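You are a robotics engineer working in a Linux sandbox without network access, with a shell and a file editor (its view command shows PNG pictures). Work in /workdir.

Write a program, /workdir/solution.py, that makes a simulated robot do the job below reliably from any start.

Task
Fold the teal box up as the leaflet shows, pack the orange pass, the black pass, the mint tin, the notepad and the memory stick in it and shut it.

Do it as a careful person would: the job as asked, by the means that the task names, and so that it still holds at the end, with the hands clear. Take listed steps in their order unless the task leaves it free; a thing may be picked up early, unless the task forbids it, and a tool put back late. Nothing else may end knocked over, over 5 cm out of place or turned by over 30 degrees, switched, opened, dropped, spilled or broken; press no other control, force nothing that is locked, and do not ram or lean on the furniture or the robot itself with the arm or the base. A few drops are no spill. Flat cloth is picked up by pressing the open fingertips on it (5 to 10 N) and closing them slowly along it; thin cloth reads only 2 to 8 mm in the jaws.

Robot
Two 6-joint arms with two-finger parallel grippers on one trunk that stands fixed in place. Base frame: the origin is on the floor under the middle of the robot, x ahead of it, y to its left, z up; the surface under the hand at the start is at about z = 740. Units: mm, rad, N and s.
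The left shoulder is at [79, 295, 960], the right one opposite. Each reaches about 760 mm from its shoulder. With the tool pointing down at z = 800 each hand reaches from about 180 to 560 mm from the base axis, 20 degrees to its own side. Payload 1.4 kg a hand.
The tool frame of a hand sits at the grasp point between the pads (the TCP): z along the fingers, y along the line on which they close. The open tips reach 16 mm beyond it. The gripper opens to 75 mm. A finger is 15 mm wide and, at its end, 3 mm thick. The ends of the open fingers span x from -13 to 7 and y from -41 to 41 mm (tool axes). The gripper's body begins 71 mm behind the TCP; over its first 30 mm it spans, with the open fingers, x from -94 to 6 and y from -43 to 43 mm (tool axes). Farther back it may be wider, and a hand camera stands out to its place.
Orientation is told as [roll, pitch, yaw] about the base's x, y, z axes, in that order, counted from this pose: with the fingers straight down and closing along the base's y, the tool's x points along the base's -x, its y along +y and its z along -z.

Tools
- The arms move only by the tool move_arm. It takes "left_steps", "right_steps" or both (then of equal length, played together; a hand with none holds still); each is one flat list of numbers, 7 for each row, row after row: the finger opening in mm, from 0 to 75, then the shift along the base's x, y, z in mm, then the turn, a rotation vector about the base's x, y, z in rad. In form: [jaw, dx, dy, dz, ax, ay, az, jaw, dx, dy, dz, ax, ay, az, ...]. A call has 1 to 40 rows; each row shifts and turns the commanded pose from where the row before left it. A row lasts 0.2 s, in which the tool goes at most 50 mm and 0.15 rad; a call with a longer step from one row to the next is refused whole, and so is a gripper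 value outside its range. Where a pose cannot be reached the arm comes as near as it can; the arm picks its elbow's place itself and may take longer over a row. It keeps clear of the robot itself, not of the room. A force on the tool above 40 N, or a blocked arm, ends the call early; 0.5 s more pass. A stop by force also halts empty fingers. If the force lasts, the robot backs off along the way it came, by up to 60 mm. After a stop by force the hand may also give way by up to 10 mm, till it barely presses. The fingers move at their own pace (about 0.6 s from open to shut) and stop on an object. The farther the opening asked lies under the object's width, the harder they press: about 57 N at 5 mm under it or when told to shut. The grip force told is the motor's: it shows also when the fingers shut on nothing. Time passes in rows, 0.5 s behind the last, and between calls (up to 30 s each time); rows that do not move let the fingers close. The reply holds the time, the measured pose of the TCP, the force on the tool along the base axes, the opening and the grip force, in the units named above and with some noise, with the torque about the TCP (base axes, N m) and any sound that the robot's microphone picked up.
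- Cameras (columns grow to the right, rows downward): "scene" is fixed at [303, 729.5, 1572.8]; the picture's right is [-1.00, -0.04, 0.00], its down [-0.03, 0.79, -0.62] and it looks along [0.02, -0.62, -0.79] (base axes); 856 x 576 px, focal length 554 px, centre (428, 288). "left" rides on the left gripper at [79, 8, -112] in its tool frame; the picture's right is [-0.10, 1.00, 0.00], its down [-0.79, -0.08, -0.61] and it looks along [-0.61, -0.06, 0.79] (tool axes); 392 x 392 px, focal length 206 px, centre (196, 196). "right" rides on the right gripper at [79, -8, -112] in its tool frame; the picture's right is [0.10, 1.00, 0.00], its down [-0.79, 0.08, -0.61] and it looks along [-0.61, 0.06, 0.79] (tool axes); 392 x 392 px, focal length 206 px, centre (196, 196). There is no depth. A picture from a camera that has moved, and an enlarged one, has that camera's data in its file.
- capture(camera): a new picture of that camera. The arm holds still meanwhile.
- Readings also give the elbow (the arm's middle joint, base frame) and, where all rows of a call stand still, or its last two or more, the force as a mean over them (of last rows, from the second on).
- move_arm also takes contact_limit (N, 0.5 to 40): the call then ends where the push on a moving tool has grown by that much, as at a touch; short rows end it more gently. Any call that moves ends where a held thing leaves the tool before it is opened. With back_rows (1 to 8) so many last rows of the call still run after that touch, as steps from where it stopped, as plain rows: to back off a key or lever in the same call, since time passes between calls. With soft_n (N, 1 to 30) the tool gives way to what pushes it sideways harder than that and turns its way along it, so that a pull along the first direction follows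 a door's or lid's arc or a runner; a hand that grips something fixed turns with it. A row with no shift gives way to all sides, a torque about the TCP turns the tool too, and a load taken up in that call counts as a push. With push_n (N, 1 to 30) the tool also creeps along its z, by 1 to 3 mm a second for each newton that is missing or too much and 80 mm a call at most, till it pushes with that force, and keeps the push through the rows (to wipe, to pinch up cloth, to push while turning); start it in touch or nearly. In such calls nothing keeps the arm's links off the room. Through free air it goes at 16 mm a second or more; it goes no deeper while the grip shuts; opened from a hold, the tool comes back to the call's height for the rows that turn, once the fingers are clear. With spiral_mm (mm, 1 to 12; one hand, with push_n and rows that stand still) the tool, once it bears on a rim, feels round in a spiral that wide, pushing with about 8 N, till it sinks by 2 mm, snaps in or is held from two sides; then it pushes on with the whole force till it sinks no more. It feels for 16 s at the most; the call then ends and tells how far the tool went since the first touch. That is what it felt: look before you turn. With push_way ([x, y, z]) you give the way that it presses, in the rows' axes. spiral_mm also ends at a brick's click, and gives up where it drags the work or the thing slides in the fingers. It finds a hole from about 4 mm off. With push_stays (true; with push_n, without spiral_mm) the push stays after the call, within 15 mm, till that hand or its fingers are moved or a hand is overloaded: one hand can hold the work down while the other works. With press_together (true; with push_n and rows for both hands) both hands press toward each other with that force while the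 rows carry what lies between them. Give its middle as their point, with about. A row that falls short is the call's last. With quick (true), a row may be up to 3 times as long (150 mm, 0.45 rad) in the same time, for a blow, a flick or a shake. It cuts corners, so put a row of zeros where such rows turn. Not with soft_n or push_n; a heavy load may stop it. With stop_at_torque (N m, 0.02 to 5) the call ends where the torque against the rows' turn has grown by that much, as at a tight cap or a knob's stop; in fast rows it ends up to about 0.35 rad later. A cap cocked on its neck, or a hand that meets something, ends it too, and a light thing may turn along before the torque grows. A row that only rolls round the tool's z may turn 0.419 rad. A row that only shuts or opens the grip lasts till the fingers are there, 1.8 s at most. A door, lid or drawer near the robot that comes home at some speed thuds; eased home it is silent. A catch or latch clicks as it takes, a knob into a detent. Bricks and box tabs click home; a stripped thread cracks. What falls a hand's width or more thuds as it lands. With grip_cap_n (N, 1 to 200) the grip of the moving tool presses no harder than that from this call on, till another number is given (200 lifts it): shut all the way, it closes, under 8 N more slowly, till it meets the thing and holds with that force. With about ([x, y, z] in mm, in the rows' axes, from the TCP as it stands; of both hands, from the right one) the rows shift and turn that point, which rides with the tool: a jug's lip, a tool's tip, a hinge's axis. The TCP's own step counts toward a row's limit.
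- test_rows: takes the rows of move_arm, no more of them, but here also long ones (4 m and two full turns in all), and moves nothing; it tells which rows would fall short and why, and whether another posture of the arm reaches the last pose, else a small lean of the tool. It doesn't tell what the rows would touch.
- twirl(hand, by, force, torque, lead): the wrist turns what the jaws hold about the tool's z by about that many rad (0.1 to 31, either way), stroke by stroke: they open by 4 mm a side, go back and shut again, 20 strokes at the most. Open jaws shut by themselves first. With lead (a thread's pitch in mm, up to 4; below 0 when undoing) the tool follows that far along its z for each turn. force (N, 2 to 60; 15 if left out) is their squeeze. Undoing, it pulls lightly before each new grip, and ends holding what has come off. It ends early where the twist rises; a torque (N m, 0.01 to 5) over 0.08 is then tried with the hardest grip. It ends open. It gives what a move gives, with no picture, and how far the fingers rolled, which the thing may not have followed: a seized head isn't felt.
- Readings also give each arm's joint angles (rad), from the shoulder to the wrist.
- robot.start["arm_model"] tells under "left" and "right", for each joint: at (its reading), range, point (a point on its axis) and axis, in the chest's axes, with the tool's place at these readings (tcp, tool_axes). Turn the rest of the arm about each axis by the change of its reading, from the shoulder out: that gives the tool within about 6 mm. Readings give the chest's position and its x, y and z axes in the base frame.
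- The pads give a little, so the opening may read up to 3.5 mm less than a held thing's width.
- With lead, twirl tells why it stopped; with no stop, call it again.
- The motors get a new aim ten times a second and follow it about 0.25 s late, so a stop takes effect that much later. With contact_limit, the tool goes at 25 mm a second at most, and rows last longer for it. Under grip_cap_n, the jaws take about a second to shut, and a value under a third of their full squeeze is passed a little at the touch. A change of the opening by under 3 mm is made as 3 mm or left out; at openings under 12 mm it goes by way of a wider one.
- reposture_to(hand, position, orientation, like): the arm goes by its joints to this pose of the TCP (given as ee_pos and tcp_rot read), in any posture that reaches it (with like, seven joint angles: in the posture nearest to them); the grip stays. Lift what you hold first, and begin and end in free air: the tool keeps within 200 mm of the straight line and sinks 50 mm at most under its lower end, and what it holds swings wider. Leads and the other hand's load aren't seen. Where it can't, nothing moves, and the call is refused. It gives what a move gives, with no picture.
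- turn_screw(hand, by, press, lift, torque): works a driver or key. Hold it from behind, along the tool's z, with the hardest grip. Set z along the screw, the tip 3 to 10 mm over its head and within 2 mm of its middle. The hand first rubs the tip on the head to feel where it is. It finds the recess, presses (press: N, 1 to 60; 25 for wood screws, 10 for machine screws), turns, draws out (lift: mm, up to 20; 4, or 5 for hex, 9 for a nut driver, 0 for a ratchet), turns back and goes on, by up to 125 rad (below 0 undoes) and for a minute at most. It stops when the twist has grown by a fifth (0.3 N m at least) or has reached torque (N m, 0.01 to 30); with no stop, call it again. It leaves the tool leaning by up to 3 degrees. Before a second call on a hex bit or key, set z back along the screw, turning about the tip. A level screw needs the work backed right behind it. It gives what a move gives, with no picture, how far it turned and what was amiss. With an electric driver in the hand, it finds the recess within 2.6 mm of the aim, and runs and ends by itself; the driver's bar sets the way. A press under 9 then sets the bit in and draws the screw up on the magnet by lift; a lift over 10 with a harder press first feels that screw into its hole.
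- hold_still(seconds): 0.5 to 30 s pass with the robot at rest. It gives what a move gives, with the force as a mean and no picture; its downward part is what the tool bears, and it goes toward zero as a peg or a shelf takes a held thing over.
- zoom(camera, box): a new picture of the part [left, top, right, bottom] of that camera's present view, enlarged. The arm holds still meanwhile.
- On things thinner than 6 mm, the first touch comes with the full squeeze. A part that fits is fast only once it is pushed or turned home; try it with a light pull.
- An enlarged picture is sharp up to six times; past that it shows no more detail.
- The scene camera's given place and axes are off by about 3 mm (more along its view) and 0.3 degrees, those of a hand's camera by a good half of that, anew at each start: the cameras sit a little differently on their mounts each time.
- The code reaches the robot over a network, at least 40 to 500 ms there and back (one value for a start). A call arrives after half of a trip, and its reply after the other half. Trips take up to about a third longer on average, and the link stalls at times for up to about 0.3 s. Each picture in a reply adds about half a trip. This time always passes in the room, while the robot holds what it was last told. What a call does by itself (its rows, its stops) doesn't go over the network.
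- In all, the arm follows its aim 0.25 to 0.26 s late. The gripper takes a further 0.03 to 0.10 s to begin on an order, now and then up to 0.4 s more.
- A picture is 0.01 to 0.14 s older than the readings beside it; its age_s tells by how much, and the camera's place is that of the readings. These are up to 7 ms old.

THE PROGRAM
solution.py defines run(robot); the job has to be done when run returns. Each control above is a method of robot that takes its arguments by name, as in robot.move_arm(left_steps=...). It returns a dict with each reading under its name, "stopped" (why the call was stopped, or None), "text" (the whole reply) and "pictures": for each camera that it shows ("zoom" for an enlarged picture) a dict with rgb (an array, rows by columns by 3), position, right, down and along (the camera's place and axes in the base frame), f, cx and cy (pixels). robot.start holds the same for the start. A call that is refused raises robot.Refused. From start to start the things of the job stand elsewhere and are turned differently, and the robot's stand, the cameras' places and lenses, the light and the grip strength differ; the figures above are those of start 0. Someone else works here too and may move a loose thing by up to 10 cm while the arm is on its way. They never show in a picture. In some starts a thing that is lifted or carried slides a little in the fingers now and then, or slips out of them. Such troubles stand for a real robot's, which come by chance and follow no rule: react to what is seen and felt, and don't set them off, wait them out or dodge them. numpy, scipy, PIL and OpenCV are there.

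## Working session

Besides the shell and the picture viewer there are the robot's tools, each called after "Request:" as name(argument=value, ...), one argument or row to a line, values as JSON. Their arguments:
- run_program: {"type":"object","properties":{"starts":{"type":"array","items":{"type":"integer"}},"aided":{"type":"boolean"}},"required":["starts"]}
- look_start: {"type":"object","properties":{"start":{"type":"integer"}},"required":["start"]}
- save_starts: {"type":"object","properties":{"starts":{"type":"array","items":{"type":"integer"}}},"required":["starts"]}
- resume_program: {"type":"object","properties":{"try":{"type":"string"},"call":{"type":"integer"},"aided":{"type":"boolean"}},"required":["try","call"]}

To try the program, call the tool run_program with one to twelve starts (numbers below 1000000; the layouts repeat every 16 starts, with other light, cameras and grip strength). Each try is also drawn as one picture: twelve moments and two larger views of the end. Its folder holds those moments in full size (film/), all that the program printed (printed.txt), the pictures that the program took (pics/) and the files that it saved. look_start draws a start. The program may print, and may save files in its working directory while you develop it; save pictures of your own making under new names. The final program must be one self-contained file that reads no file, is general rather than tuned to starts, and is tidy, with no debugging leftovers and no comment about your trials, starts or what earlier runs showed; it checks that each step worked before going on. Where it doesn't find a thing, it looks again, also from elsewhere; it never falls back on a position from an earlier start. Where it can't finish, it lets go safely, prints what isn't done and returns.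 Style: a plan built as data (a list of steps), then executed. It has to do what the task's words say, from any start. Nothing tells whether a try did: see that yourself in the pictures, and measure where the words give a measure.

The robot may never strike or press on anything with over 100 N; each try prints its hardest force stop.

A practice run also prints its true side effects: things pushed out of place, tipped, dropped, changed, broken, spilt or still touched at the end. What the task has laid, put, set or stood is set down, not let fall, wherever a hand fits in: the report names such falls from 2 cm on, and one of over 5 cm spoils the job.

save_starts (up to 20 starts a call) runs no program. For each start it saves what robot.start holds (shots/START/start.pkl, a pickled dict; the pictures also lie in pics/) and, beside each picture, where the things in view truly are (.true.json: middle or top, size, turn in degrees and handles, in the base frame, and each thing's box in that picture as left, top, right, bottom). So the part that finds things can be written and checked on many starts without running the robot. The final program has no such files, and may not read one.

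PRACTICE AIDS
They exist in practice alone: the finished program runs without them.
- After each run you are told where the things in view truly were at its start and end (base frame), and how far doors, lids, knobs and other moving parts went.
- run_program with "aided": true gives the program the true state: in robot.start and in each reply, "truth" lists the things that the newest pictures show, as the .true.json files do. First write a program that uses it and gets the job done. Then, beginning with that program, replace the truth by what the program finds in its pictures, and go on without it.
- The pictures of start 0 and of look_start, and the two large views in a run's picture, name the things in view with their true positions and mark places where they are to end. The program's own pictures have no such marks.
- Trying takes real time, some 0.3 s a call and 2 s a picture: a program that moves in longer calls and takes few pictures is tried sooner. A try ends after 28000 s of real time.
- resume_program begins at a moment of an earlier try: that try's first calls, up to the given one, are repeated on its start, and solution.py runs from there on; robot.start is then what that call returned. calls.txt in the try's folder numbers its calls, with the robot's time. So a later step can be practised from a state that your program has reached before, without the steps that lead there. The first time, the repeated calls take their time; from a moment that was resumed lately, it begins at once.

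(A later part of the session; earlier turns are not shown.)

```bash
cd /workdir/dev; cat ways.py; 
```

```text
# ---------------------------------------------------------------- ways to work on the box

PALM = vec(-98, 0, -62)


def leaning(crease, yaw, out, along):
    """The tool turned by yaw in a level crease's axes, its fingers swung outward and along the crease (degrees)."""
    return crease[:3, :3] @ rot((0, -np.radians(out), 0)) @ rot((np.radians(along), 0, 0)) @ tool(yaw)


def standing(point, r):
    """The pose in which the closed fingers stand on a point."""
    return at(point + UP * (16 * r[2, 2] - (FINGER_EDGES @ r[2]).min()), r)


def tiptoe(point, r):
    """The pose in which the lowest edge of the closed fingers stands on a point."""
    heights = FINGER_EDGES @ r[2]
    return at(point, r, np.average(FINGER_EDGES, 0, np.exp(2 * (heights.min() - heights))))


def touching(box, name, r, tip, way):
    """The pose in which the closed fingers, slid back along way from the place tip, just touch a panel."""
    edges = FINGER_EDGES @ r.T
    origin = tip - r[:, 2] * 16
    origin[2] = tip[2] - edges[:, 2].min()
    panel = inv(box.poses[name])
    d = panel[:3, :3] @ way
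    t = (BOUNDS[NAMES.index(name)][:, None] - put(panel, origin + edges)) / np.where(np.abs(d) < 1e-6, 1e-6, d)
    enter, leave = t.min(0).max(1), t.max(0).min(1)
    return pose(origin + way * (leave[enter < leave].max() if (enter < leave).any() else 0), r)


def presses(panel, spots, boxes, force, drag=0.0):
    """Ways to press the closed fingers on spots of a flat panel while the box goes through some states."""
    strokes = []
    for yaw, lean in grid(range(0, 360, 45), [(0, 0)] + grid((18, 34), range(0, 360, 45))):
        upright = standing(CARD * UP, tool(yaw, *lean))
        for spot in spots:
            poses = [box.frame @ pose((*spot, 0)) @ upright for box in boxes]
            ways = [FREE] + [unit(b[:3, 3] - a[:3, 3]) for a, b in zip(poses, poses[1:])]
            points = [Point(p, drag * way - force * UP, 8, box) for p, way, box in zip(poses, ways, boxes)]
            strokes.append(Stroke(0, [panel], lean[0] / 400, (*spot, yaw, *lean), come=[points[0].hover()], press=points))
    return Ways(strokes)


def floor_holds(before, after, force=14, spots=grid((-72, -25, 25, 72), (-55, 0, 55))):
    return presses("floor", spots, [before, after], force)


def wall_holds(box, name):
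    """Ways to hold a side between the jaws."""
    strokes = []
    for how in grid((-90, 90), (-32, -16, 0, 16, 32), (-70, -50, 50, 70)):
        yaw, tilt, along = how
        grip = Point(at(put(box.poses[name], (26, along, 0)), leaning(box.creases[name], yaw, box.angles[name] - 90, tilt)), -6 * UP, 10, box)
        strokes.append(Stroke(26, [name], abs(tilt) / 400, how, come=[grip.hover(80)], press=[grip]))
    return Ways(strokes)


class Straddle:
    """Open fingers over a short panel: one stands on its parent, back from the crease, the other moves the panel."""

    def __init__(self, box, name, yaw, lean, along):
        self.box, self.name, self.yaw, self.lean, self.along = box, name, yaw, lean, along
        self.names = FRONT[1:] if name == "wall top" else (name,)
        self.length = sum(LENGTH[name] for name in self.names)
        self.angle = max(sum(box.angles[name] for name in self.names), 0)
        self.span = self.length * np.cos(np.radians(self.angle))

    def point(self, back, swing, width, angle=None, press=24.0, thrust=0.0, squeeze=0.0, rock=0.0):
        crease = self.box.creases[self.name]
        r = leaning(crease, self.yaw, swing, self.lean + rock)
        heel = vec(-np.clip(20 * r[2, 0] * np.cos(np.radians(swing)), -6, 6), -np.sign(r[:, 1] @ crease[:3, 0]) * (width / 2 + 3), 16)
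        state = self.box if angle is None else self.box.folded(dict.fromkeys(self.names, angle / len(self.names)))
        return Point(at(put(crease, (-back - 3, self.along, CARD / 2)), r, heel), -press * UP - thrust * crease[:3, 0], 8,
                     state, FREE, width - squeeze)

    def land(self, back, width):
        return self.point(back, -3.5, width).landing()

    def meet(self, back, width):
        """Sets the outer fingertip on the table and draws it up against the panel's edge."""
        return self.point(back - 8, -6, width, press=3).landing() + [self.point(back + 4, -6, width, press=3, thrust=3)._replace(pace=4)]

    def pry(self, back, width):
        """Lifts the panel by the grip of one pad on its edge."""
        return [self.point(back, swing, width, self.angle + swing + 6, thrust=3, squeeze=7) for swing in (0, 3, 7, 12, 17, 23, 29)]

    def rocking(self, back, width):
        """Lets the gripped edge walk up the pad."""
        return [self.point(back, -1, width, thrust=2, squeeze=10, rock=rock) for rock in (4, 8, 8, 0, -8, -8, 0, 8, 8, 0, -8, -8, 0, 0)]

    def over(self, back, angle):
        """The point at which the moving finger has pushed the panel past upright to an angle."""
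        a = np.radians(angle)
        arc = np.degrees(np.arctan2(0.65 * back * np.sin(a) - CARD * np.cos(a), back + 0.65 * back * np.cos(a)))
        swing = min(angle - 90, 30, arc if angle > 130 else 90)
        width = (CARD / 2 * (1 + np.cos(a)) + back * np.sin(a)) / np.sin(a - np.radians(swing))
        return self.point(back, swing, width, angle, squeeze=2)

    def release(self, back, swing, width, jaw):
        opening = [self.point(back, swing, w, press=16) for w in np.linspace(width, jaw, int(max(jaw - width, 0)) // 9 + 2)[1:]]
        return opening + opening[-1:] + opening[-1].lifting()


def pushing(box, name, peak, r, spot, count=8):
    """The points at which the closed fingers push a panel round, at a spot of it."""
    points = []
    for angle in np.r_[np.linspace(box.angles[name], peak - 8, count), peak]:
        state = box.folded({name: angle})
        way = state.poses[name][:3, 2]
        force = moment(box, name, angle) / spot[0] + ("side" in name) * np.interp(angle, (135, 150), (0, 11))
        points.append(Point(touching(state, name, r, put(state.poses[name], (*spot, 0)), -way), force * way, 6, state, way))
    return points


def lid_point(box, r, along, back, lid, down):
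    """The point at which the closed fingers hold the lid in a state, their tips some way under its end."""
    state = box.folded({"back wall": back, "lid": lid})
    plate = state.poses["lid"]
    normal = plate[:3, 2]
    if back + lid < 90:
        tip, way = put(plate, (LENGTH["lid"], along, 0)) - down * UP, state.frame[:3, 1]
    else:
        tip, way = put(plate, (LENGTH["lid"] - down, along, 0)), -normal
    return Point(touching(state, "lid", r, tip, way), normal, 10, state, normal)


def grips(name):
    """Ways to take a thing: the tool's pose in the thing's axes, the width between the jaws, and a dislike."""
    length, breadth, _ = SIZES[name]
    # the jaws' yaw, where the fingertips go, the width, a dislike
    if "pass" in name:
        holds = [(0, (0, 0, 10), 21, 0), (90, (0, -24, 2.5), 58, 0.2)]
    elif "stick" in name:
        holds = [(0, (x, 0, 7), breadth, 0) for x in (-16, 16)]
    else:
        holds = [(0, (0, 0, 5), breadth, 0), (90, (0, 0, 5), length, 0.1)]
    options = []
    for (yaw, spot, width, dislike), flip, lean, tilt in grid(holds, (0, 180), range(-48, 49, 12), (0, -12, 12)):
        if tilt == 0 or abs(lean) > 30:
            r = rot((0, 0, np.radians(yaw + flip))) @ rot((np.radians(tilt), 0, 0)) @ tool(0, lean)
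            options.append((standing(spot + UP * abs(r[2, 1]) * width / 3, r), width, dislike + abs(lean) / 150 + abs(tilt) / 50))
    return options


def carries(box, name, start, goals, neighbours=(), hands=HANDS):
    """Ways to carry a thing from its frame to one of some others, each of them with a dislike."""
    strokes = []
    for (grip, width, dislike), (goal, worse) in grid(grips(name), goals):
        take, lay = (Point(frame @ grip, -2 * UP, 5, box) for frame in (start, goal))
        over = [point.hover(85 if frame[2, 3] > TABLE else 52) for point, frame in ((take, start), (lay, goal))]
        fingers = hand_balls(lay.pose, width + 7)[:FINGERS]
        room = min([6] + [(off_block(fingers, frame, size) - RADII[:FINGERS]).min() for other, frame in neighbours for size in blocks(other)])
        strokes.append(Stroke(width + 7, [name, "floor"], dislike + worse - room / 40, (width, goal), come=over[:1], take=[take], over=over[1:], lay=[lay]))
    return Ways(strokes, hands)


def drags(box, name, frame, heading):
    """Ways to draw a far thing nearer, against a heading, with the closed fingers on its top."""
    strokes = []
    for how in grid(range(0, 360, 90), (30, 40, 50, 60), (0, -30, 30)):
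        yaw, lean, aside = how
        top = Point(tiptoe(put(frame, (0, 0, 18)), tool(heading + yaw, lean, heading)), -6 * UP, 6, box)
        way = -rot(np.radians(heading + aside) * UP)[:, 0]
        end = top.clear(80 * way, 6)._replace(push=top.push + 3 * way)
        if box.distances(footprint(name, pose(80 * way) @ frame)).min() > 12:
            strokes.append(Stroke(0, [name], lean / 300 + abs(aside) / 300, how, come=[top.hover()], press=[top, end]))
    return Ways(strokes, [nearer(frame[:3, 3])]) if strokes else None
```

```bash
cd /workdir/dev; cat work.py | head -420
```

```text
# ---------------------------------------------------------------- getting the box and the hands ready

class Job:
    """The robot at its table."""

    def __init__(self, robot):
        self.body, self.room = Body(robot), Room(Box(HOME))
        self.hands = Hands(self.body, self.room)
        self.eyes = Eyes(self.hands)
        self.content = 0.0
        self.ahead = []

    def settle(self, step):
        """The best strokes for a step. Where the arms lack room for it or for those ahead, the box is slid first."""
        for slides_left in range(4, -1, -1):
            box, tasks = Box(HOME, self.room.box.angles), []
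            for coming in {id(coming): coming for coming in [step] + self.ahead}.values():
                tasks.append(coming.ways(box, self.room))
                box = box.folded(coming.result)
            here = [self.hands.best(*task, self.room.box.frame @ inv(HOME)) for task in tasks]
            score = min(map(score_of, here))
            flat = self.room.box.angles["back wall"] < 6
            frame = self.better_place(tasks, score) if score < self.content and slides_left and flat else None
            say(" settle", np.round([h[0] for h in here], 2).tolist(), *[f"{s.hand[0]}{s.how}" for s in here[0][1]], "" if frame is None else xyyaw(frame))
            if frame is None:
                break
            self.slide(frame)
            self.content = 0.08 * slides_left
        if not here[0][1]:
            raise Trouble("the arms have no room")
        self.content, self.ahead = min(here[0][0] - 0.15, 0.3), []
        return here[0][1]

    def path_to(self, frame):
        """The box's states on its way to a frame."""
        box, middle = self.room.box, pose((0, 110, 0))
        return [box] + [Box(step @ inv(middle), box.angles) for step in between(box.frame @ middle, frame @ middle, 40, 0.2, 2)]

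    def better_place(self, tasks, score):
        """The frame at which the box best suits some tasks, if getting it there is worth it."""
        room, hands, options = self.room, self.hands, []
        square = np.pi * np.round(yaw_of(room.box.frame) / np.pi)
        things = {name: footprint(name, frame) for name, frame in room.things.items() if frame[2, 3] == TABLE}
        for x, y, yaw in grid(range(335, 520, 20), range(-180, 181, 30), np.radians((-20, -10, 0, 10, 20))):
            frame = flat_pose(x, y, square + yaw)
            if min(x, put(frame, (0, 100, 0))[0]) > room.edge + 20 and distance(room.box.frame, frame, 0) < 220 and distance(room.box.frame, frame) > 10:
                near = [name for name, points in things.items() if room.box.distances(put(room.box.frame @ inv(frame), points)).min() < 16]
                cost = 0.06 + distance(room.box.frame, frame, 250) / 1000 + 0.2 * len(near)
                options += [(1 - cost, cost, frame)] * ("leaflet" not in near)
        for ways in filter(None, sum(tasks, ())):
            options = [(min(hope, hands.hope(ways, frame @ inv(HOME)) - cost), cost, frame) for hope, cost, frame in options]
            options = [option for option in options if option[0] > max(score, -0.4)]
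        best = (score, None)
        for hope, cost, frame in sorted(options, key=score_of, reverse=True)[:16]:
            cleared = room.in_the_way(self.path_to(frame)[1:]) if hope > best[0] + 0.05 else []
            cost += 0.5 * sum(not self.free_spots(name, self.path_to(frame)) for name in cleared)
            for task in tasks:
                if hope > best[0] + 0.05:
                    hope = min(hope, hands.best(*task, frame @ inv(HOME), cleared)[0] - cost)
            if hope > best[0] + 0.05:
                best = (hope, frame)
        return best[1]

    def slide(self, frame):
        """Slides the box to a frame, with one hand pressed on its floor and the other on its lid."""
        hands = self.hands
        for name in self.room.in_the_way(self.path_to(frame)[1:]):
            self.eyes.inspect(name)
            self.carry(name, self.free_spots(name, self.path_to(frame)))
        boxes = self.path_to(frame)
        score, pair = hands.best(presses("lid", grid((-60, 0, 60), (200, 275)), boxes, 9, 4),
                                 presses("floor", grid((-55, 0, 55), (-45, 10)), boxes, 9, 4), np.eye(4))
        say(" slide", round(score, 2), *[f"{s.hand[0]}{s.how}" for s in pair])
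        if not pair:
            raise Trouble("the hands can't slide the box")
        hands.arrive({s.hand: s.come[0].pose for s in pair}, dict.fromkeys(HANDS, 0))
        hands.together({s.hand: s.press[0].landing() for s in pair})
        for k in [*range(1, len(boxes)), -1, -1, -1]:
            ends = {s.hand: (hands.arm[s.hand].goal, s.press[k].pose) for s in pair}
            rows = max(distance(*poses, 0) for poses in ends.values()) // 8 + 1
            if k > 0 or max(np.hypot(*hands.lag(hand)[:2]) for hand in HANDS) > 4:
                for hand, arm in hands.arm.items():
                    arm.trim[:2] += np.clip(0.8 * hands.lag(hand)[:2], -10, 10)
                hands.together({s.hand: [s.press[k]._replace(pose=p, pace=12) for p in between(*ends[s.hand], 99, 9, rows)] for s in pair})
        for arm in hands.arm.values():
            arm.trim = np.zeros(6)
        hands.together({s.hand: [s.press[-1]._replace(push=s.press[0].push)] * 2 + s.press[-1].lifting() + [s.press[-1].hover(85)] for s in pair})
        self.room.box = boxes[-1]
        self.eyes.see()

    def approach(self, step):
        """Takes the hands over the start of a step's strokes, and gives the strokes as aimed by a look from there."""
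        strokes = self.settle(step)
        for _ in range(3):
            planned, goals = self.room.box, PARK | {s.hand: s.come[0].pose for s in strokes}
            far = lambda: max(distance(self.hands.arm[s.hand].goal, goals[s.hand]) for s in strokes) > 60
            unseen = far()
            self.hands.arrive(goals, {s.hand: s.jaw for s in strokes})
            if unseen:
                self.eyes.see()
            if np.abs(self.room.box.corners() - planned.corners()).max() > 14:
                strokes = self.settle(step)
            elif not far():
                break
        self.hands.arrive(PARK | {s.hand: s.come[0].pose for s in strokes}, {s.hand: s.jaw for s in strokes})
        return [s.placed(s.hand, self.eyes.move_for(s.hand)) for s in strokes]

    def take_hold(self, step):
        """Has one hand hold the box and takes the other to its work."""
        work, hold = self.approach(step)
        point = hold.press[0]
        if hold.jaw:
            shut = point._replace(jaw=1)
            self.hands.follow(hold.hand, hold.come + [point.clear(FREE, 10)] * 2 + [shut.clear(FREE)] * 6 + [shut], grip_cap_n=20)
        else:
            self.hands.follow(hold.hand, hold.come + point.landing())
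        self.hands.follow(work.hand, work.come)
        return work, hold

    def let_go(self, work, hold):
        self.hands.relax(work.hand, work.leave)
        point = hold.press[0]
        self.hands.relax(hold.hand, ([point.clear(FREE)._replace(jaw=hold.jaw)] * 4 if hold.jaw else point.lifting()) + hold.come)

    def free_spots(self, name, boxes):
        """The best frames on the table for a thing, in easy reach and clear of the box in some states, each with a dislike."""
        room, now, spots = self.room, self.room.things[name], []
        arm = self.hands.arm[nearer(now[:3, 3])]
        for x, y in grid(np.arange(max(room.edge + 40, 270), 565, 25), np.arange(max(np.multiply(room.span, arm.side)), 150, -35)):
            frame = flat_pose(x, y * arm.side, yaw_of(now) + np.radians(bearing(arm, (x, y * arm.side)) - bearing(arm, now[:, 3])))
            points = footprint(name, frame)
            others = min(off_block(points, thing, SIZES[other]).min() for other, thing in room.things.items() if other != name)
            from_box = min(box.distances(points).min() for box in boxes)
            if min(others, from_box) > 20 and stretch(frame) < 505:
                spots.append((frame, max(130 - from_box, 0) / 150 + max(50 - others, 0) / 150 + abs(x - 400) / 700))
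        return sorted(spots, key=lambda spot: spot[1])[:8]

    def bring(self, name):
        """Puts a thing where it is easy to take; one that no hand can grip is drawn nearer."""
        hands, room = self.hands, self.room
        if not self.carry(name, self.free_spots(name, [room.box.folded({"back wall": 0, "lid": 0})])):
            frame = room.things[name]
            ways = drags(room.box, name, frame, bearing(hands.arm[nearer(frame[:3, 3])], frame[:, 3]))
            for work in hands.best(ways, None, np.eye(4))[1] if ways else ():
                say(" drag", name, work.how)
                hands.arrive(PARK | {work.hand: work.come[0].pose}, {work.hand: 0})
                top, end = work.press
                hands.follow(work.hand, top.landing() + [end] + end.lifting() + [end.hover()])

    def carry(self, name, goals):
        """Carries a thing to one of some frames. Tells whether a hand had room for that."""
        hands, room, eyes = self.hands, self.room, self.eyes
        packed = {other: frame for other, frame in room.things.items() if frame[2, 3] > TABLE and other != name}
        ways = carries(room.box, name, room.things[name], goals, packed.items()) if goals else None
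        strokes = hands.best(ways, None, np.eye(4), packed)[1] if ways else []
        if not strokes:
            return False
        (work,) = strokes
        hand, arm, (width, goal) = work.hand, hands.arm[work.hand], work.how
        say(" carry", name, hand, width, "lean", np.degrees(np.arccos(-work.take[0].pose[2, 2])).round(), xyyaw(goal).round())
        take, up = self.pick(name, work)
        lay, over, other = work.lay[0], work.over[0], hands.arm[OTHER[hand]]
        load = put(inv(take.pose), footprint(name, room.things[name]))
        path = hands.route(hand, up.pose, over.pose, width, balls(other, other.goal, 75)[0], load, [name])[1]
        if self.body.move({hand: [up._replace(pace=8)] + [Point(step, pace=25) for step in path] + [over]}):
            self.body.anchor(hand)
            lay, over, goal = take, up, room.things[name]
        elif goal[2, 3] > TABLE:
            planned = room.box.frame
            eyes.see()
            goal, lay = room.box.frame @ inv(planned) @ goal, lay.placed(eyes.move_for(hand, planned))
        hands.follow(hand, [over, lay.clear(24 * UP, 10)])
        arm.trim[:2] += np.clip(hands.lag(hand)[:2], -4, 4)
        hands.follow(hand, [lay.clear(9 * UP, 6), lay._replace(pace=3), lay])
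        if arm.width < width - 9:
            raise Trouble(f"the {name} slipped out")
        room.things[name] = goal
        room.laid.add(name)
        hands.follow(hand, [lay._replace(jaw=arm.width + 8)] * 4)
        hands.follow(hand, [lay.clear(20 * UP, 6), over, over.hover(95)._replace(jaw=75)])
        view = eyes.take(hand)
        for other in packed:
            eyes.spot(other, view)
        if not eyes.spot(name, view):
            eyes.inspect(name)
        return True

    def pick(self, name, work):
        """Grips a thing after a last look at it. Gives the point of the grip, and one above it."""
        hands, room, (width, _) = self.hands, self.room, work.how
        planned = room.things[name]
        hands.arrive(PARK | {work.hand: work.come[0].pose}, {work.hand: 75})
        if not self.eyes.spot(name, self.eyes.take(work.hand)):
            raise Trouble(f"the {name} isn't where it was")
        seen = min((room.things[name] @ pose(r=rot(half * UP)) for half in (0, np.pi)), key=lambda frame: distance(frame, planned))
        if distance(seen, planned, 50) > 15:
            raise Trouble(f"the {name} has moved")
        take, up = (point.placed(seen @ inv(planned)) for point in work.take + work.come)
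        wide = min(width + (10 if seen[2, 3] > TABLE else 24), 75)
        room.laid.discard(name)
        hands.follow(work.hand, [point._replace(jaw=wide) for point in (up, up, take.clear(22 * UP), take.clear(FREE, 4), take.clear(FREE))])
        hands.follow(work.hand, [take.clear(FREE)._replace(jaw=0)] * 7, grip_cap_n=10)
        say("  grip", hands.arm[work.hand].width, hands.lag(work.hand).round())
        if abs(hands.arm[work.hand].width - width) > 7:
            raise Trouble(f"the {name} isn't gripped as meant")
        return take, up if seen[2, 3] > TABLE else take.hover(36)


# ---------------------------------------------------------------- the steps

@dataclass
class Step:
    """Something to do to a part of the box, or to a thing. Ahead counts the later steps that the box's place should suit too."""
    name: str
    peak: float = 0
    enough: float = 0
    ahead: int = 0
    tries = 4

    @property
    def names(self):
        return FRONT[1:] if self.name == "wall top" else (self.name,)

    @property
    def result(self):
        return dict.fromkeys(self.names, (rest_after(self.peak) + 4) / len(self.names))

    @property
    def ranges(self):
        return {self.names: (0, rest_after(self.peak) + 16)}

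    def lack(self, room):
        """By how much the step falls short of being done."""
        return self.enough - sum(room.box.angles[name] for name in self.names)

    def check(self, job, expected):
        job.room.box = job.room.box.folded(expected)
        job.eyes.see(self.ranges)


class Fold(Step):
    """One hand lifts a short panel by its edge, stroke by stroke, and then bends it over."""
    tries, squeezes = 12, (12, 15, 9, 18)

    def ways(self, box, room):
        strokes, flat = [], box.folded(dict.fromkeys(self.names, 0))
        straight = [y for x, y in PANELS[self.names[-1]][3] if x == LENGTH[self.names[-1]]]
        for how in grid((-90, 90), (-20, -12, 0, 12, 20), (-26, -13, 0, 13, 26) if self.name == "wall top" else (-40, -20, 0, 20, 40)):
            fingers = Straddle(flat, self.name, *how)
            jaw = fingers.length + 14
            land = fingers.land(6, jaw)[-1]
            bend = [fingers.pry(14, jaw - 4)[-1], fingers.over(12, 120)] + [fingers.over(44, 125), fingers.over(44, self.peak)] * (self.peak > 120)
            if min(straight) + 10 < fingers.along < max(straight) - 10:
                strokes.append(Stroke(jaw, [PANELS[self.name][0], *self.names], abs(fingers.lean) / 40 + abs(fingers.along) / 1000, how,
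                                      come=[land.hover(80)], bend=[land] + bend))
        return Ways(strokes), None

    def do(self, job):
        (work,) = job.approach(self)
        fingers = Straddle(Box(work.move @ HOME, job.room.box.angles), self.name, *work.how)
        rest = (self.lift if fingers.angle < 52 else self.bend)(job.hands, job.hands.arm[work.hand], fingers)
        job.hands.follow(work.hand, [Point(job.hands.arm[work.hand].goal).hover(70)] + work.come)
        self.check(job, dict.fromkeys(self.names, max(rest, fingers.angle) / len(self.names)))

    def lift(self, hands, arm, fingers):
        back, flat = 14, fingers.angle < 8
        width, steep = back + fingers.span, back + 0.74 * fingers.length
        *down, met = fingers.meet(back, width)
        hands.follow(arm.hand, down)
        hands.trace(arm.hand, met._replace(way=unit(met.push * (1, 1, 0))), 2)
        arm.trim = np.zeros(6)
        stand = fingers.point(back, -2.5 if flat else -1, width, thrust=3)
        self.squeezes = self.squeezes[1:] + self.squeezes[:1]
        hands.follow(arm.hand, [stand] + [stand._replace(jaw=width - 3.5)] * 2, grip_cap_n=self.squeezes[-1] if flat else 15)
        widths = [round(width), arm.width]  # DEV
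        for _ in range(0 if flat else 4):
            if steep < arm.width < width + 1:
                width = arm.width - 2
                hands.follow(arm.hand, fingers.rocking(back, arm.width))
                widths.append(arm.width)  # DEV
        upright = arm.width <= steep
        if upright:
            hands.follow(arm.hand, [fingers.point(back, -1, width, thrust=2, squeeze=5) for width in np.arange(arm.width, back + 3, -4)])
            widths.append(arm.width)  # DEV
        hands.follow(arm.hand, fingers.pry(back, arm.width))
        say("  lift", *widths, arm.width, "G", hands.body.reply[arm.hand + "_grip_force"])
        hands.follow(arm.hand, fingers.release(back, 29, arm.width, min(back + fingers.span + 13, 75)))
        return rest_after(112 if upright else fingers.angle + 35)

    def bend(self, hands, arm, fingers):
        back = min(46, 66 - fingers.span)
        closing = [fingers.point(back, 0, width, squeeze=1) for width in np.arange(70, back + 2, -5)]
        over = [fingers.over(back, angle) for angle in np.arange(self.peak, 89, -6)]
        hands.follow(arm.hand, fingers.land(back, 75) + closing + over[::-1] + over[:1] * 2, grip_cap_n=18)
        hands.body.wait(9)
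        say("  bend", arm.width, tangle(self.name), "G", hands.body.reply[arm.hand + "_grip_force"])
        hands.follow(arm.hand, over[1::2] + fingers.release(back, 0, back + 2, 75))
        self.peak = min(self.peak + 3, 172)
        return rest_after(self.peak)


class Push(Step):
    """One hand pushes an ear or a raised side far over and keeps it there a while; the other holds the box."""

    @property
    def ears(self):
        return [name for name, panel in PANELS.items() if panel[0] == self.name]

    @property
    def result(self):
        return super().result | (dict.fromkeys(self.ears, -30) or {PANELS[self.name][0]: 86})

    @property
    def ranges(self):
        bent_back = self.ears or [self.name.replace("front", "back")]
        return dict.fromkeys(bent_back, (-55, 15)) | {self.name: (-45 * ("ear" in self.name), 110)}

    def ways(self, box, room):
        name, strokes = self.name, []
        if "ear" in name:
            box = box.folded({PANELS[name][0]: 85})
            holds = wall_holds(box, PANELS[name][0])
            options = [(tool(yaw, *lean), (40, np.sign(box.poses[name][2, 1]) * 4), lean[0] / 150, (yaw, *lean))
                       for yaw, lean in grid(range(0, 360, 45), [(0, 0)] + grid((18, 28), range(0, 360, 45)))]
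        else:
            holds = floor_holds(box, box.folded({name: self.peak}))
            options = [(leaning(box.creases[name], yaw, -lean, tilt), (40, along), (abs(tilt) + abs(lean - 10)) / 150 + abs(abs(yaw) - 90) / 300, (yaw, lean, tilt, along))
                       for yaw, lean, tilt, along in grid((-120, -90, -60, 60, 90, 120), (-10, 0, 10, 20), (-18, 0, 18), (-45, 0, 45))]
        for r, spot, dislike, how in options:
            push = pushing(box, name, self.peak, r, spot)
            after = sprung(box, push[-1].box)
            back = [point.clear(FREE, 10) for point in pushing(after.folded({name: after.angles[name] - 10}), name, self.peak, r, spot, 3)[2::-1]]
            first, last = (point.clear(-14 * unit(point.way * (1, 1, 0))) for point in (push[0], back[-1]))
            strokes.append(Stroke(0, [name], dislike, how, come=[first.hover(85), first], push=push, leave=back + [last, last.hover(85)]))
        return Ways(strokes), holds

    def do(self, job):
        work, hold = job.take_hold(self)
        job.hands.follow(work.hand, work.push[:-2])
        job.hands.trace(work.hand, work.push[-2])
        short = job.hands.trace(work.hand, work.push[-1], 1)
        job.body.wait(11)
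        say("  push", self.peak, tangle(self.name), "short", round(short, 1), "trim", job.hands.arm[work.hand].trim[:3].round())
        job.let_go(work, hold)
        self.check(job, self.result)
        if self.lack(job.room) < 15:
            self.peak = min(self.peak + 4 + self.lack(job.room), 168)


class RaiseFront(Step):
    """One hand takes the inner wall and draws the front wall up by it."""
    ranges = {"front wall": (0, 90), FRONT[1:]: (10, 120)}

    def ways(self, box, room):
        crease, strokes = box.creases[self.name], []
        front, slope = box.angles[self.name], sum(box.angles[name] for name in FRONT)
        for how in grid((-90, 90), (-18, 0, 18), (-25, 0, 25), (105, 115, 125)):
            yaw, tilt, along, last = how

            def point(front, slope, pull, jaw):
                state = box.folded({self.name: front} | dict.fromkeys(FRONT[1:], (slope - front) / 2))
                grip = at(put(state.poses["inner wall"], (34, along, 0)), leaning(crease, yaw, slope - 90, tilt))
                return Point(grip, state.poses[self.name][:3, :3] @ (pull / 2, 0, pull), 6, state, state.poses[self.name][:3, 2], jaw)
            first, end = point(front, slope, 0, 26), point(self.result[self.name], 90, 0, 26)
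            lift = [point(angle, np.interp(angle, (0, self.peak), (90, last)), 4, 1) for angle in np.linspace(front, self.peak, 6)[1:]]
            above = first.clear(-45 * first.pose[:3, 2])
            strokes.append(Stroke(26, FRONT, abs(tilt) / 100 + (125 - last) / 150, how, come=[above.hover(), above], reach=[first],
                                  lift=lift, leave=[end._replace(jaw=1)] + [end] * 4 + [end.hover(115)]))
        return Ways(strokes), floor_holds(box, lift[-1].box, 20)

    def do(self, job):
        work, hold = job.take_hold(self)
        job.hands.follow(work.hand, work.reach + [work.reach[0]._replace(jaw=1)] * 5 + work.lift[:-1], grip_cap_n=20)
        short = job.hands.trace(work.hand, work.lift[-1], 2)
        say("  front", *map(tangle, FRONT), "short", round(short, 1), job.hands.arm[work.hand].width)
        job.let_go(work, hold)
        self.check(job, self.result)


class RollIn(Step):
    """One finger rolls the inner wall over the ears while the other backs the front wall; the palm presses the tabs home."""
    result, names = LATCHED, FRONT
    ranges = {"front wall": (20, 95), FRONT[1:]: (30, 170)}

    def ways(self, box, room):
        crease, strokes = box.creases[self.name], []
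        outward, done = crease[:3, 0], box.folded(self.result)
        front, least = box.angles[self.name], box.angles["wall top"] + box.angles["inner wall"]
        # the front wall's angle, the bend of its top, the spot on the inner wall, the tool's lean, the other finger's gap
        steps = [(front, least, 22, 25, 70), ((front + 80) / 2, (least + 80) / 2, 22, 25, 70), (80, 80, 22, 25, 70), (80, 100, 22, 25, 45),
                 (87, 100, 22, 22, 4), (89, 118, 28, 15, 2), (90, 135, 33, 8, 2), (90, 148, 40, 2, 1), (90, 153, 46, 0, 0)]
        for yaw in (-90, 90):
            side, roll = np.sign(leaning(crease, yaw, 0, 0)[:, 0] @ crease[:3, 1]), []
            for angle, bend, spot, lean, slack in steps if least < 150 else [(90, least, 40, 0, 25), steps[-1]]:
                bend = max(bend, least)
                state = box.folded({self.name: angle, "wall top": bend / 2, "inner wall": bend / 2})
                r, normal = leaning(crease, yaw, -lean, 0), state.poses["inner wall"][:3, 2]
                tip = put(state.poses["inner wall"], (spot, side * 45, -CARD / 2))
                width = np.clip(((crease[:3, 3] - tip) @ outward + CARD / 2 + slack) / np.cos(np.radians(lean)), 9, 75)
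                heel = vec(-np.clip(20 * r[2, 0], -6, 6), -np.sign(r[:, 1] @ outward) * (width / 2 + 3 * np.clip((110 - bend) / 40, 0, 1)), 16)
                roll.append(Point(at(tip, r, heel), 5 * (bend > 80) * (normal if slack > 10 else normal * UP), 5, state, normal, width))
            astride = [Point(at(put(crease, (-3.4, side * 45, height)), leaning(crease, yaw, 0, side * tilt)), FREE, pace, done, FREE, jaw)
                       for tilt, height, pace, jaw in ((0, 10, 3, 6.5), (0, 14, 6, 13), (10, 18, 6, 13), (21, 23, 6, 13), (21, 18, 6, 9.6), (21, 24, 6, 24))]
            first = roll[0].clear(-14 * roll[0].way * (1, 1, 0))
            strokes.append(Stroke(75, (*FRONT, "left front ear", "right front ear", "palm"), 0, (yaw,), come=[first.hover(125), first], roll=roll,
                                  pinch=astride[:1], tilt=astride[1:4], seat=astride[4:5], leave=astride[5:] * 3 + [astride[5].hover(95)]))
        return Ways(strokes), floor_holds(box, done)

    def do(self, job):
        work, hold = job.take_hold(self)
        hands, hand, arm = job.hands, work.hand, job.hands.arm[work.hand]
        hands.follow(hand, work.roll, grip_cap_n=20)
        say("  roll", arm.width, *map(tangle, FRONT), hands.lag(hand).round())
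        hands.follow(hand, work.pinch * 6, grip_cap_n=36)
        say("  pinch", arm.width, *map(tangle, FRONT), hands.lag(hand).round())
        if arm.width < 14:
            hands.follow(hand, [work.pinch[0]._replace(jaw=13)] * 3)
            hands.follow(hand, work.tilt)
```

```bash
cd /workdir/dev; sed -n '420,$p' work.py
```

```text
            hands.follow(hand, work.tilt)
            hands.follow(hand, [work.tilt[-1]._replace(jaw=9.6)] * 4)
            arm.contact = PALM
            for force in (18, 24, 28, 31, 34):
                if job.body.heard.count("click") < 2:
                    hands.follow(hand, work.seat[:force == 18] + [work.seat[0]._replace(push=-force * UP)] * 2)
                    say("  seat", force, arm.width, *map(tangle, FRONT), job.body.heard)
            hands.follow(hand, work.seat)
            arm.contact = TIP
        else:
            work.leave = [work.roll[-1].clear(FREE)._replace(jaw=75)] * 4 + work.come[:1]
        job.let_go(work, hold)
        self.check(job, {self.name: 55, "wall top": 50, "inner wall": 50})

    def check(self, job, expected):
        if "click" in job.body.heard:
            job.room.box = job.room.box.folded(LATCHED)
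            job.eyes.see()
        else:
            super().check(job, expected)
            if job.room.box.angles[self.name] > 80:
                job.room.box = job.room.box.folded({"wall top": 60, "inner wall": 95})


class RaiseBack(Step):
    """One hand takes the lid by a wing and draws it up, and the back wall with it, so that its crease gives."""
    result = {"back wall": 14, "lid": -3}
    ranges = {"back wall": (0, 45)}

    def ways(self, box, room):
        crease, strokes = box.creases[self.name], []
        for wing, last in grid(("left lid wing", "right lid wing"), (0, 12, 24)):
            def point(back, pull, jaw):
                state = box.folded({self.name: back})
                r = leaning(crease, 180, np.interp(back, (0, 80), (-15, last)), 0)
                spot = put(state.poses[wing], (30, 8 if "left" in wing else -8, 0))
                return Point(at(spot, r, (0, 0, 6)), state.poses["lid"][:3, :3] @ (pull, 0, pull), 8, state, FREE, jaw)
            first, end = point(box.angles[self.name], 0, 28), point(22, 0, 28)
            lift = [point(back, pull, 1) for back, pull in ((15, 2), (30, 2), (45, 2), (self.peak, 2), (40, 0), (22, 0))]
            strokes.append(Stroke(28, [wing], (24 - last) / 150, (wing, last), come=[first.clear(-60 * first.pose[:3, 2]), first],
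                                  lift=lift, leave=[end] * 4 + [end.clear(-70 * end.pose[:3, 2])]))
        return Ways(strokes), floor_holds(box, lift[3].box, 20, grid((-60, 0, 60), (-35, 0)))

    def do(self, job):
        work, hold = job.take_hold(self)
        job.hands.follow(work.hand, [work.come[-1]._replace(jaw=1)] * 5, grip_cap_n=20)
        job.hands.follow(work.hand, work.lift)
        job.let_go(work, hold)
        self.check(job, self.result)


@dataclass
class Fetch:
    """A thing that lies at the end of the arms' reach is put nearer."""
    name: str
    ahead, tries, result = 0, 4, {}

    def lack(self, room):
        return float(stretch(room.things[self.name]) > 535)

    def do(self, job):
        job.eyes.inspect(self.name)
        job.bring(self.name)
        self.check(job, {})

    def check(self, job, expected):
        job.eyes.inspect(self.name)


@dataclass
class Pack(Fetch):
    """A hand lays a thing on the box's floor, at a place and a yaw of the box's axes, clear of the lid's wings and flap."""
    place: tuple
    yaw: float
    tries = 8

    def goals(self, frame):
        return [(frame @ pose((*self.place, CARD), rot(np.radians(self.yaw + half) * UP)), 0) for half in (0, 180)]

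    def ways(self, box, room):
        goals = self.goals(box.frame)
        return carries(box, self.name, goals[0][0], goals[:1], hands=[nearer(room.things[self.name][:3, 3])]), None

    def lack(self, room):
        u, v, _ = put(inv(room.box.frame), footprint(self.name, room.things[self.name])).T
        return max(np.abs(u).max() - 94, -76 - v.min(), v.max() - 88, self.name not in room.laid)

    def do(self, job):
        job.eyes.inspect(self.name)
        if not job.carry(self.name, self.goals(job.room.box.frame)):
            job.bring(self.name)


class Shut(Step):
    """One hand pushes the back wall up and the lid over; the other holds the front wall, then tucks the flap in behind it."""
    result = dict.fromkeys(("back wall", "lid", "lid flap", "left lid wing", "right lid wing", "left back ear", "right back ear"), 91)
    ranges = {("back wall", "lid"): (0, 184), "back wall": (0, 92), "lid": (-10, 94)}
    names = ("back wall", "lid")

    def ways(self, box, room):
        crease, front, strokes, holds = box.creases["back wall"], box.creases["front wall"], [], []
        # the back wall's angle, the lid's, and how far from the lid's end the fingertips are
        steps = [(30, 0, 26), (50, 7, 32), (70, 10, 38), (88, 12, 42), (90, 28, 42), (90, 43, 44)]
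        now = box.angles["back wall"], box.angles["lid"]
        steps = [(*now, np.interp(sum(now), (10, 100), (22, 42)))] + [s for s in steps if s[0] + s[1] > sum(now) + 10] + [(90, 58, 48)]
        for how in grid((-90, 90), (32, 40), (-18, 0, 18), (-40, 0, 40)):
            yaw, lean, tilt, along = how
            r = leaning(crease, yaw, -lean, tilt)
            swing = [lid_point(box, r, along, *step) for step in steps]
            shut = [lid_point(box, r, along, 90, lid, 48)._replace(pace=4) for lid in (71, 76, 80, 86, 91)]
            first = swing[0].clear(20 * crease[:3, 0])
            strokes.append(Stroke(0, ["lid", "lid flap"], abs(tilt) / 100 + (lean - 32) / 100 + abs(along) / 500, how,
                                  come=[first.clear(30 * crease[:3, 0]).hover(115), first], swing=swing, shut=shut))
        for how in grid((-90, 90), (-18, 0, 18), (-45, 0, 45)):
            yaw, tilt, along = how
            r = leaning(front, yaw, -47, tilt)
            press = Point(tiptoe(put(front, (-3.6, along, 55.5)), r), -15 * UP, 8, box)
            tuck = [Point(at(put(front, (out, along, height)), r), -force * front[:3, 0], pace, box) for out, height, force, pace in
                    ((13, 70, 0, 10), (13, 82, 0, 10), (-14.5, 81.5, 2, 4), (-12.5, 68.5, 2, 3.5), (-11.5, 61.5, 2, 3), (8, 66.5, 0, 4), (58, 98, 0, 15))]
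            holds.append(Stroke(0, (*FRONT, "left front ear", "right front ear"), abs(tilt) / 100 + abs(along) / 500, how,
                                come=[press.hover(100)], tuck=tuck, press=[press]))
        return Ways(strokes), Ways(holds)

    def do(self, job):
        work, hold = job.take_hold(self)
        hands = job.hands
        hands.follow(work.hand, work.swing)
        say("  swing", lstate(), hands.lag(work.hand).round())
        hands.follow(hold.hand, [hold.press[0].clear(3 * UP)] + hold.tuck[:2])
        hands.follow(work.hand, work.shut[:1])
        say("  71", lstate(), hands.lag(work.hand).round())
        hands.follow(hold.hand, hold.tuck[2:3])
        for lid, flap in zip(work.shut[1:3], hold.tuck[3:5]):
            hands.together({work.hand: [lid._replace(pace=3)], hold.hand: [flap]})
            say("  tuck", lstate(), hands.lag(work.hand).round(), hands.lag(hold.hand).round())
        hands.follow(hold.hand, hold.tuck[5:])
        hands.follow(work.hand, work.shut[3:4])
        say("  86", lstate(), hands.lag(work.hand).round())
        if hands.lag(work.hand)[2] < -17:
            hands.follow(work.hand, [point.clear(15 * UP) for point in work.swing[:-5:-1]] + [work.come[0].hover(260)])
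            self.check(job, {"back wall": 50, "lid": 35})
        else:
            hands.follow(work.hand, [work.shut[-1]] + [work.shut[-1]._replace(push=-10 * UP)] * 2)
            job.body.wait(8)
            say("  91", lstate(), hands.lag(work.hand).round())
            hands.follow(work.hand, work.shut[-1].lifting() + [work.shut[-1].hover(215)])
            self.check(job, self.result)


PACKING = [
    Pack("orange pass", place=(-54, -20), yaw=0),
    Pack("black pass", place=(54, -20), yaw=0),
    Pack("mint tin", place=(-37, 56), yaw=0),
    Pack("notepad", place=(39, 56), yaw=0),
    Pack("memory stick", place=(0, -10), yaw=90),
]
PLAN = [
    *[Fetch(step.name) for step in PACKING],
    Fold("right side", peak=112, enough=50, ahead=1),
    Push("right side", peak=155, enough=86),
    Fold("left side", peak=112, enough=50, ahead=1),
    Push("left side", peak=155, enough=86),
    Push("left front ear", peak=142, enough=74, ahead=1),
    Push("left back ear", peak=158, enough=87),
    Push("right front ear", peak=142, enough=74, ahead=1),
    Push("right back ear", peak=158, enough=87),
    Fold("wall top", peak=112, enough=48, ahead=2),
    RaiseFront("front wall", peak=80, enough=25),
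    RollIn("front wall", enough=265),
    Fold("right lid wing", peak=157, enough=84),
    Fold("left lid wing", peak=157, enough=84),
    Fold("lid flap", peak=142, enough=74),
    RaiseBack("back wall", peak=58, enough=8, ahead=11),
    *PACKING,
    *PACKING,  # once more, for what the fingers have nudged aside
    Shut("lid", enough=174),
]


def run(robot):
    job, plan = Job(robot), copy.deepcopy(PLAN)
    try:
        job.eyes.survey()
        execute(job, plan)
    except (Trouble, robot.Refused) as trouble:
        print(f"Not done: {', '.join(f'{type(step).__name__} {step.name}' for step in plan)}; {trouble}.")
        job.hands.retreat()


def execute(job, plan):
    """Takes the steps off the plan as they get done."""
    while plan:
        step = plan[0]
        if stage(job, plan): return  # DEV
        job.content, job.ahead = 0.55, plan[1:1 + step.ahead]
        for _ in range(step.tries):
            if step.lack(job.room) <= 0:
                break
            try:
                step.do(job)
            except Trouble as trouble:
                say("TROUBLE", trouble)
                job.hands.retreat()
                step.check(job, {})
        if step.lack(job.room) > 6:
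            raise Trouble(f"the {step.name} doesn't stay as it should")
        plan.pop(0)
    job.hands.arrive(PARK)
```

```bash
cd /workdir/dev; cat arms.py | sed -n '1,400p'
```

```text
# ---------------------------------------------------------------- arms

class Arm:
    """One arm: what it was told, what it reads, and how it truly stands for a reading."""

    MASSES = (1.2, 0.9, 0.45, 0.4, 0.6)
    STIFFNESS = vec(80, 80, 80, 15, 15, 15)
    FRICTION = np.radians([0.17, 0.42, 0.42, 0.27, 0.25, 0.28])
    SAG = np.radians([0, 0.07, 0.04, 0.43, 0.7, 0.05])
    PLAY_LOADED = np.radians([0, 0, 0, 0.12, 0.06, 0.06])
    PLAY_MOVED = np.radians([-0.12, -0.02, -0.02, -0.01, -0.05, -0.04])
    # joint zeros, shift and lean of the shoulder, shift and turn of the camera, more sag in joints 2 to 4
    USUAL = np.r_[np.zeros(10), -0.017, np.zeros(10)]
    SPREAD = np.r_[0.012, 0.015, 0.015, 0.05, 0.035, 0.04, 14, 9, 2.5, 0.003, 0.006, 0.004,
                   1.2, 1.5, 2.0, 0.002, 0.002, 0.002, 0.0004, 0.001, 0.002]

    def __init__(self, hand, start):
        self.hand = hand
        self.side = 1 if hand == "left" else -1
        self.chain = Chain(start["arm_model"][hand])
        self.errors = self.USUAL.copy()
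        self.q = self.chain.at
        self.way = np.zeros(6)
        self.note(start)
        self.told, self.jaw = self.read, 75.0
        self.push, self.contact, self.aim = FREE, TIP, None
        self.goal = self.now()
        self.trim = np.zeros(6)

    def note(self, reply):
        q = np.array(reply[self.hand + "_joint angles"])[Chain.USED]
        self.way = np.where(np.abs(q - self.q) > 0.006, np.sign(q - self.q), self.way)
        self.q, self.read = q, reading(reply, self.hand)
        self.force = np.array(reply[self.hand + "_contact_force"])
        self.width = reply[self.hand + "_grip_width"]

    def load(self, q):
        """The torque of the arm's own weight on each joint."""
        t, p, axes = self.chain.forward(q)
        centres = np.array([*(p[1:4] + p[2:5]) / 2, p[5], put(t, (-40, 0, -90))])
        weights = np.outer(self.MASSES, (0, 0, -0.0098))
        return np.r_[0, [axes[j] @ np.cross(centres[j - 1:] - p[j], weights[j - 1:]).sum(0) for j in range(1, 6)]]

    def effort(self, q, push):
        """The torque that each joint needs for a push of the fingertips."""
        t, p, axes = self.chain.forward(q)
        return dot(np.cross(axes, (t[..., :3, :3] @ self.contact + t[..., :3, 3])[..., None, :] - p), push[..., None, :]) / 1000

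    def bent(self, q, load, way, errors):
        """The tool's true pose at these joint readings."""
        q = q + errors[:6] + (self.SAG + np.r_[0, errors[18:21], 0, 0]) * load
        q = q + self.PLAY_LOADED * np.tanh(load / 0.05) + self.PLAY_MOVED * way
        foot = self.chain.points[0]
        return pose(foot + errors[6:9], rot(errors[9:12])) @ pose(-foot) @ self.chain.forward(q)[0]

    def stance(self):
        """All that is needed to tell the present true pose under any errors."""
        return self.q, self.load(self.q) - self.effort(self.q, self.push), self.way, inv(self.chain.forward(self.q)[0]) @ self.read

    def now(self):
        q, load, way, rest = self.stance()
        return self.bent(q, load, way, self.errors) @ rest

    def camera(self, stance, mount, errors):
        q, load, way, rest = stance
        return self.bent(q, load, way, errors) @ rest @ pose(errors[12:15], rot(errors[15:18])) @ mount

    def order(self, goal, push, aim):
        """The pose to command for a true pose and a push. An aim is the joint angles meant and the way they last went."""
        q, way = aim
        told = self.chain.forward(q)[0]
        for _ in range(3):
            told = moved(told, gap(self.bent(q, self.load(q) - self.effort(q, push), way, self.errors), goal))
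            q, miss = self.chain.solve(told, q)
            if miss > 10:
                break
        way = np.clip(way + (q - aim[0]) / 0.002, -1, 1)
        if miss < 1:
            told = self.chain.forward(q + self.effort(q, push) / self.STIFFNESS + self.FRICTION * way)[0]
        return told, (q, way)

    def state(self):
        return self.told, self.goal, self.push, self.jaw

    def plan(self, points):
        """The states after each row of a move through these points."""
        states = [self.state()]
        self.aim = self.aim or (self.q, self.way)
        for point in points:
            _, last, before, jaw = states[-1]
            jaw = jaw if point.jaw is None else float(np.clip(point.jaw, 0, 75))
            steps = between(last, point.pose, point.pace, 0.14, np.linalg.norm(point.push - before) / min(point.pace / 2, 4))
            for k, goal in enumerate(steps):
                push = before + (point.push - before) * (k + 1) / len(steps)
                order, self.aim = self.order(moved(goal, self.trim), push, self.aim)
                states += [(step, goal, push, jaw) for step in between(states[-1][0], order, 48, 0.148)]
        return states[1:]


def between(a, b, mm, rad, least=1):
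    """Evenly spaced poses after a, up to b."""
    d = gap(a, b)
    n = int(max(1, np.ceil(least), np.ceil(np.linalg.norm(d[:3]) / mm), np.ceil(np.linalg.norm(d[3:]) / rad)))
    return [moved(a, d * (k + 1) / n) for k in range(n)]


class Point(NamedTuple):
    """A pose of a hand, its push there, its pace toward it (mm a row), the box then, the way that matters, and the jaws."""
    pose: np.ndarray
    push: np.ndarray = FREE
    pace: float = 15.0
    box: object = None
    way: np.ndarray = FREE
    jaw: float = None

    def placed(self, move):
        return self._replace(pose=move @ self.pose, push=move[:3, :3] @ self.push, way=move[:3, :3] @ self.way)

    def clear(self, shift, pace=15.0):
        return self._replace(pose=pose(shift) @ self.pose, push=FREE, pace=pace)

    def hover(self, height=72.0):
        return self.clear(UP * max(TABLE + height - put(self.pose, TIP)[2], 10), 25.0)

    def landing(self):
        return [self.clear(9 * UP), self.clear(FREE, 3), self]

    def lifting(self):
        return [self.clear(FREE, 8), self.clear(9 * UP)]


class Body:
    """Moves both arms through true poses and takes pictures."""

    def __init__(self, robot):
        self.robot = robot
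        self.arm = {hand: Arm(hand, robot.start) for hand in HANDS}
        self.reply = robot.start
        self.heard = ""
        self.scene = np.eye(4)

    def move(self, paths, **options):
        """Takes each hand through its list of points. Returns why it was stopped, or None."""
        plans = {hand: self.arm[hand].plan(path) for hand, path in paths.items()}
        while any(plans.values()):
            count = min(max(map(len, plans.values())), 40)
            chunks = {hand: ([self.arm[hand].state()] + plan)[:count + 1] for hand, plan in plans.items()}
            chunks = {hand: (chunk + chunk[-1:] * count)[:count + 1] for hand, chunk in chunks.items()}
            before = {hand: [arm.state()] * (count + 1) for hand, arm in self.arm.items()}
            self.take(self.robot.move_arm(**options, **{
                hand + "_steps": [round(float(x), 5) for a, b in zip(chunk, chunk[1:]) for x in (b[3], *gap(a[0], b[0]))]
                for hand, chunk in chunks.items()}))
            stopped, text = self.reply["stopped"], self.reply["text"]
            row = re.search(r"row (\d+)", stopped or "")
            row = int(row[1]) if row else count
            for hand, chunk in (before | chunks).items():
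                short = re.search(hand + r" hand out of reach.*?row (\d+)", text)
                arm = self.arm[hand]
                arm.told, arm.goal, arm.push, arm.jaw = chunk[min(int(short[1]) - 1 if short else row, row, count)]
            if stopped and "left the tool" in stopped:
                say("LEFT", row, count)
                for hand, arm in self.arm.items():
                    wanted = arm.state()
                    self.anchor(hand)
                    plans[hand] = [(step, *wanted[1:]) for step in between(arm.told, wanted[0], 10, 0.1)] + plans.get(hand, [])[row:]
            elif stopped or "out of reach" in text:
                say("STOP", stopped, [l[:5]+l[l.find("can:")+4:] for l in text.split("\n") if "out of reach" in l])
                for arm in self.arm.values() if stopped else ():
                    arm.told, arm.goal, arm.trim, arm.push, arm.aim = arm.read, arm.now(), np.zeros(6), FREE, None
                return stopped or "out of reach"
            else:
                plans = {hand: plan[count:] for hand, plan in plans.items()}
        return None

    def take(self, reply):
        self.reply = reply
        self.heard += " ".join(line for line in reply["text"].split("\n") if "sound" in line or "heard" in line)
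        for arm in self.arm.values():
            arm.note(reply)

    def wait(self, seconds):
        self.take(self.robot.hold_still(seconds=seconds))

    def anchor(self, hand):
        """Makes sure of the commanded pose, by giving it outright."""
        arm = self.arm[hand]
        told = arm.read
        self.take(self.robot.reposture_to(hand=hand, position=told[:3, 3].tolist(), like=self.reply[hand + "_joint angles"],
                                          orientation=Rotation.from_matrix(told[:3, :3] @ DOWN).as_euler("xyz").tolist()))
        arm.told, arm.goal, arm.push, arm.aim = told, arm.now(), FREE, None

    def look(self, camera, box=None):
        """A picture with its camera's true pose."""
        reply = self.robot.capture(camera=camera) if box is None else self.robot.zoom(camera=camera, box=box)
        view = View(reply["pictures"][camera if box is None else "zoom"])
        if camera == "scene":
            view.pose = self.scene @ view.pose
        else:
            arm = self.arm[camera]
            view.stance, view.mount = arm.stance(), inv(arm.read) @ view.pose
            view.pose = arm.camera(view.stance, view.mount, arm.errors)
        return view


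def tool(yaw, lean=0.0, toward=0.0):
    """The tool turned by yaw from straight down, its fingers then swung by lean toward a compass direction (degrees)."""
    yaw, lean, toward = np.radians([yaw, lean, toward])
    return rot(lean * vec(np.sin(toward), -np.cos(toward), 0)) @ rot((0, 0, yaw)) @ DOWN


def at(point, r, tip=(0, 0, 16)):
    """The tool's pose that puts a point of the tool at a point of the room."""
    return pose(np.asarray(point, float) - r @ np.asarray(tip, float), r)
```

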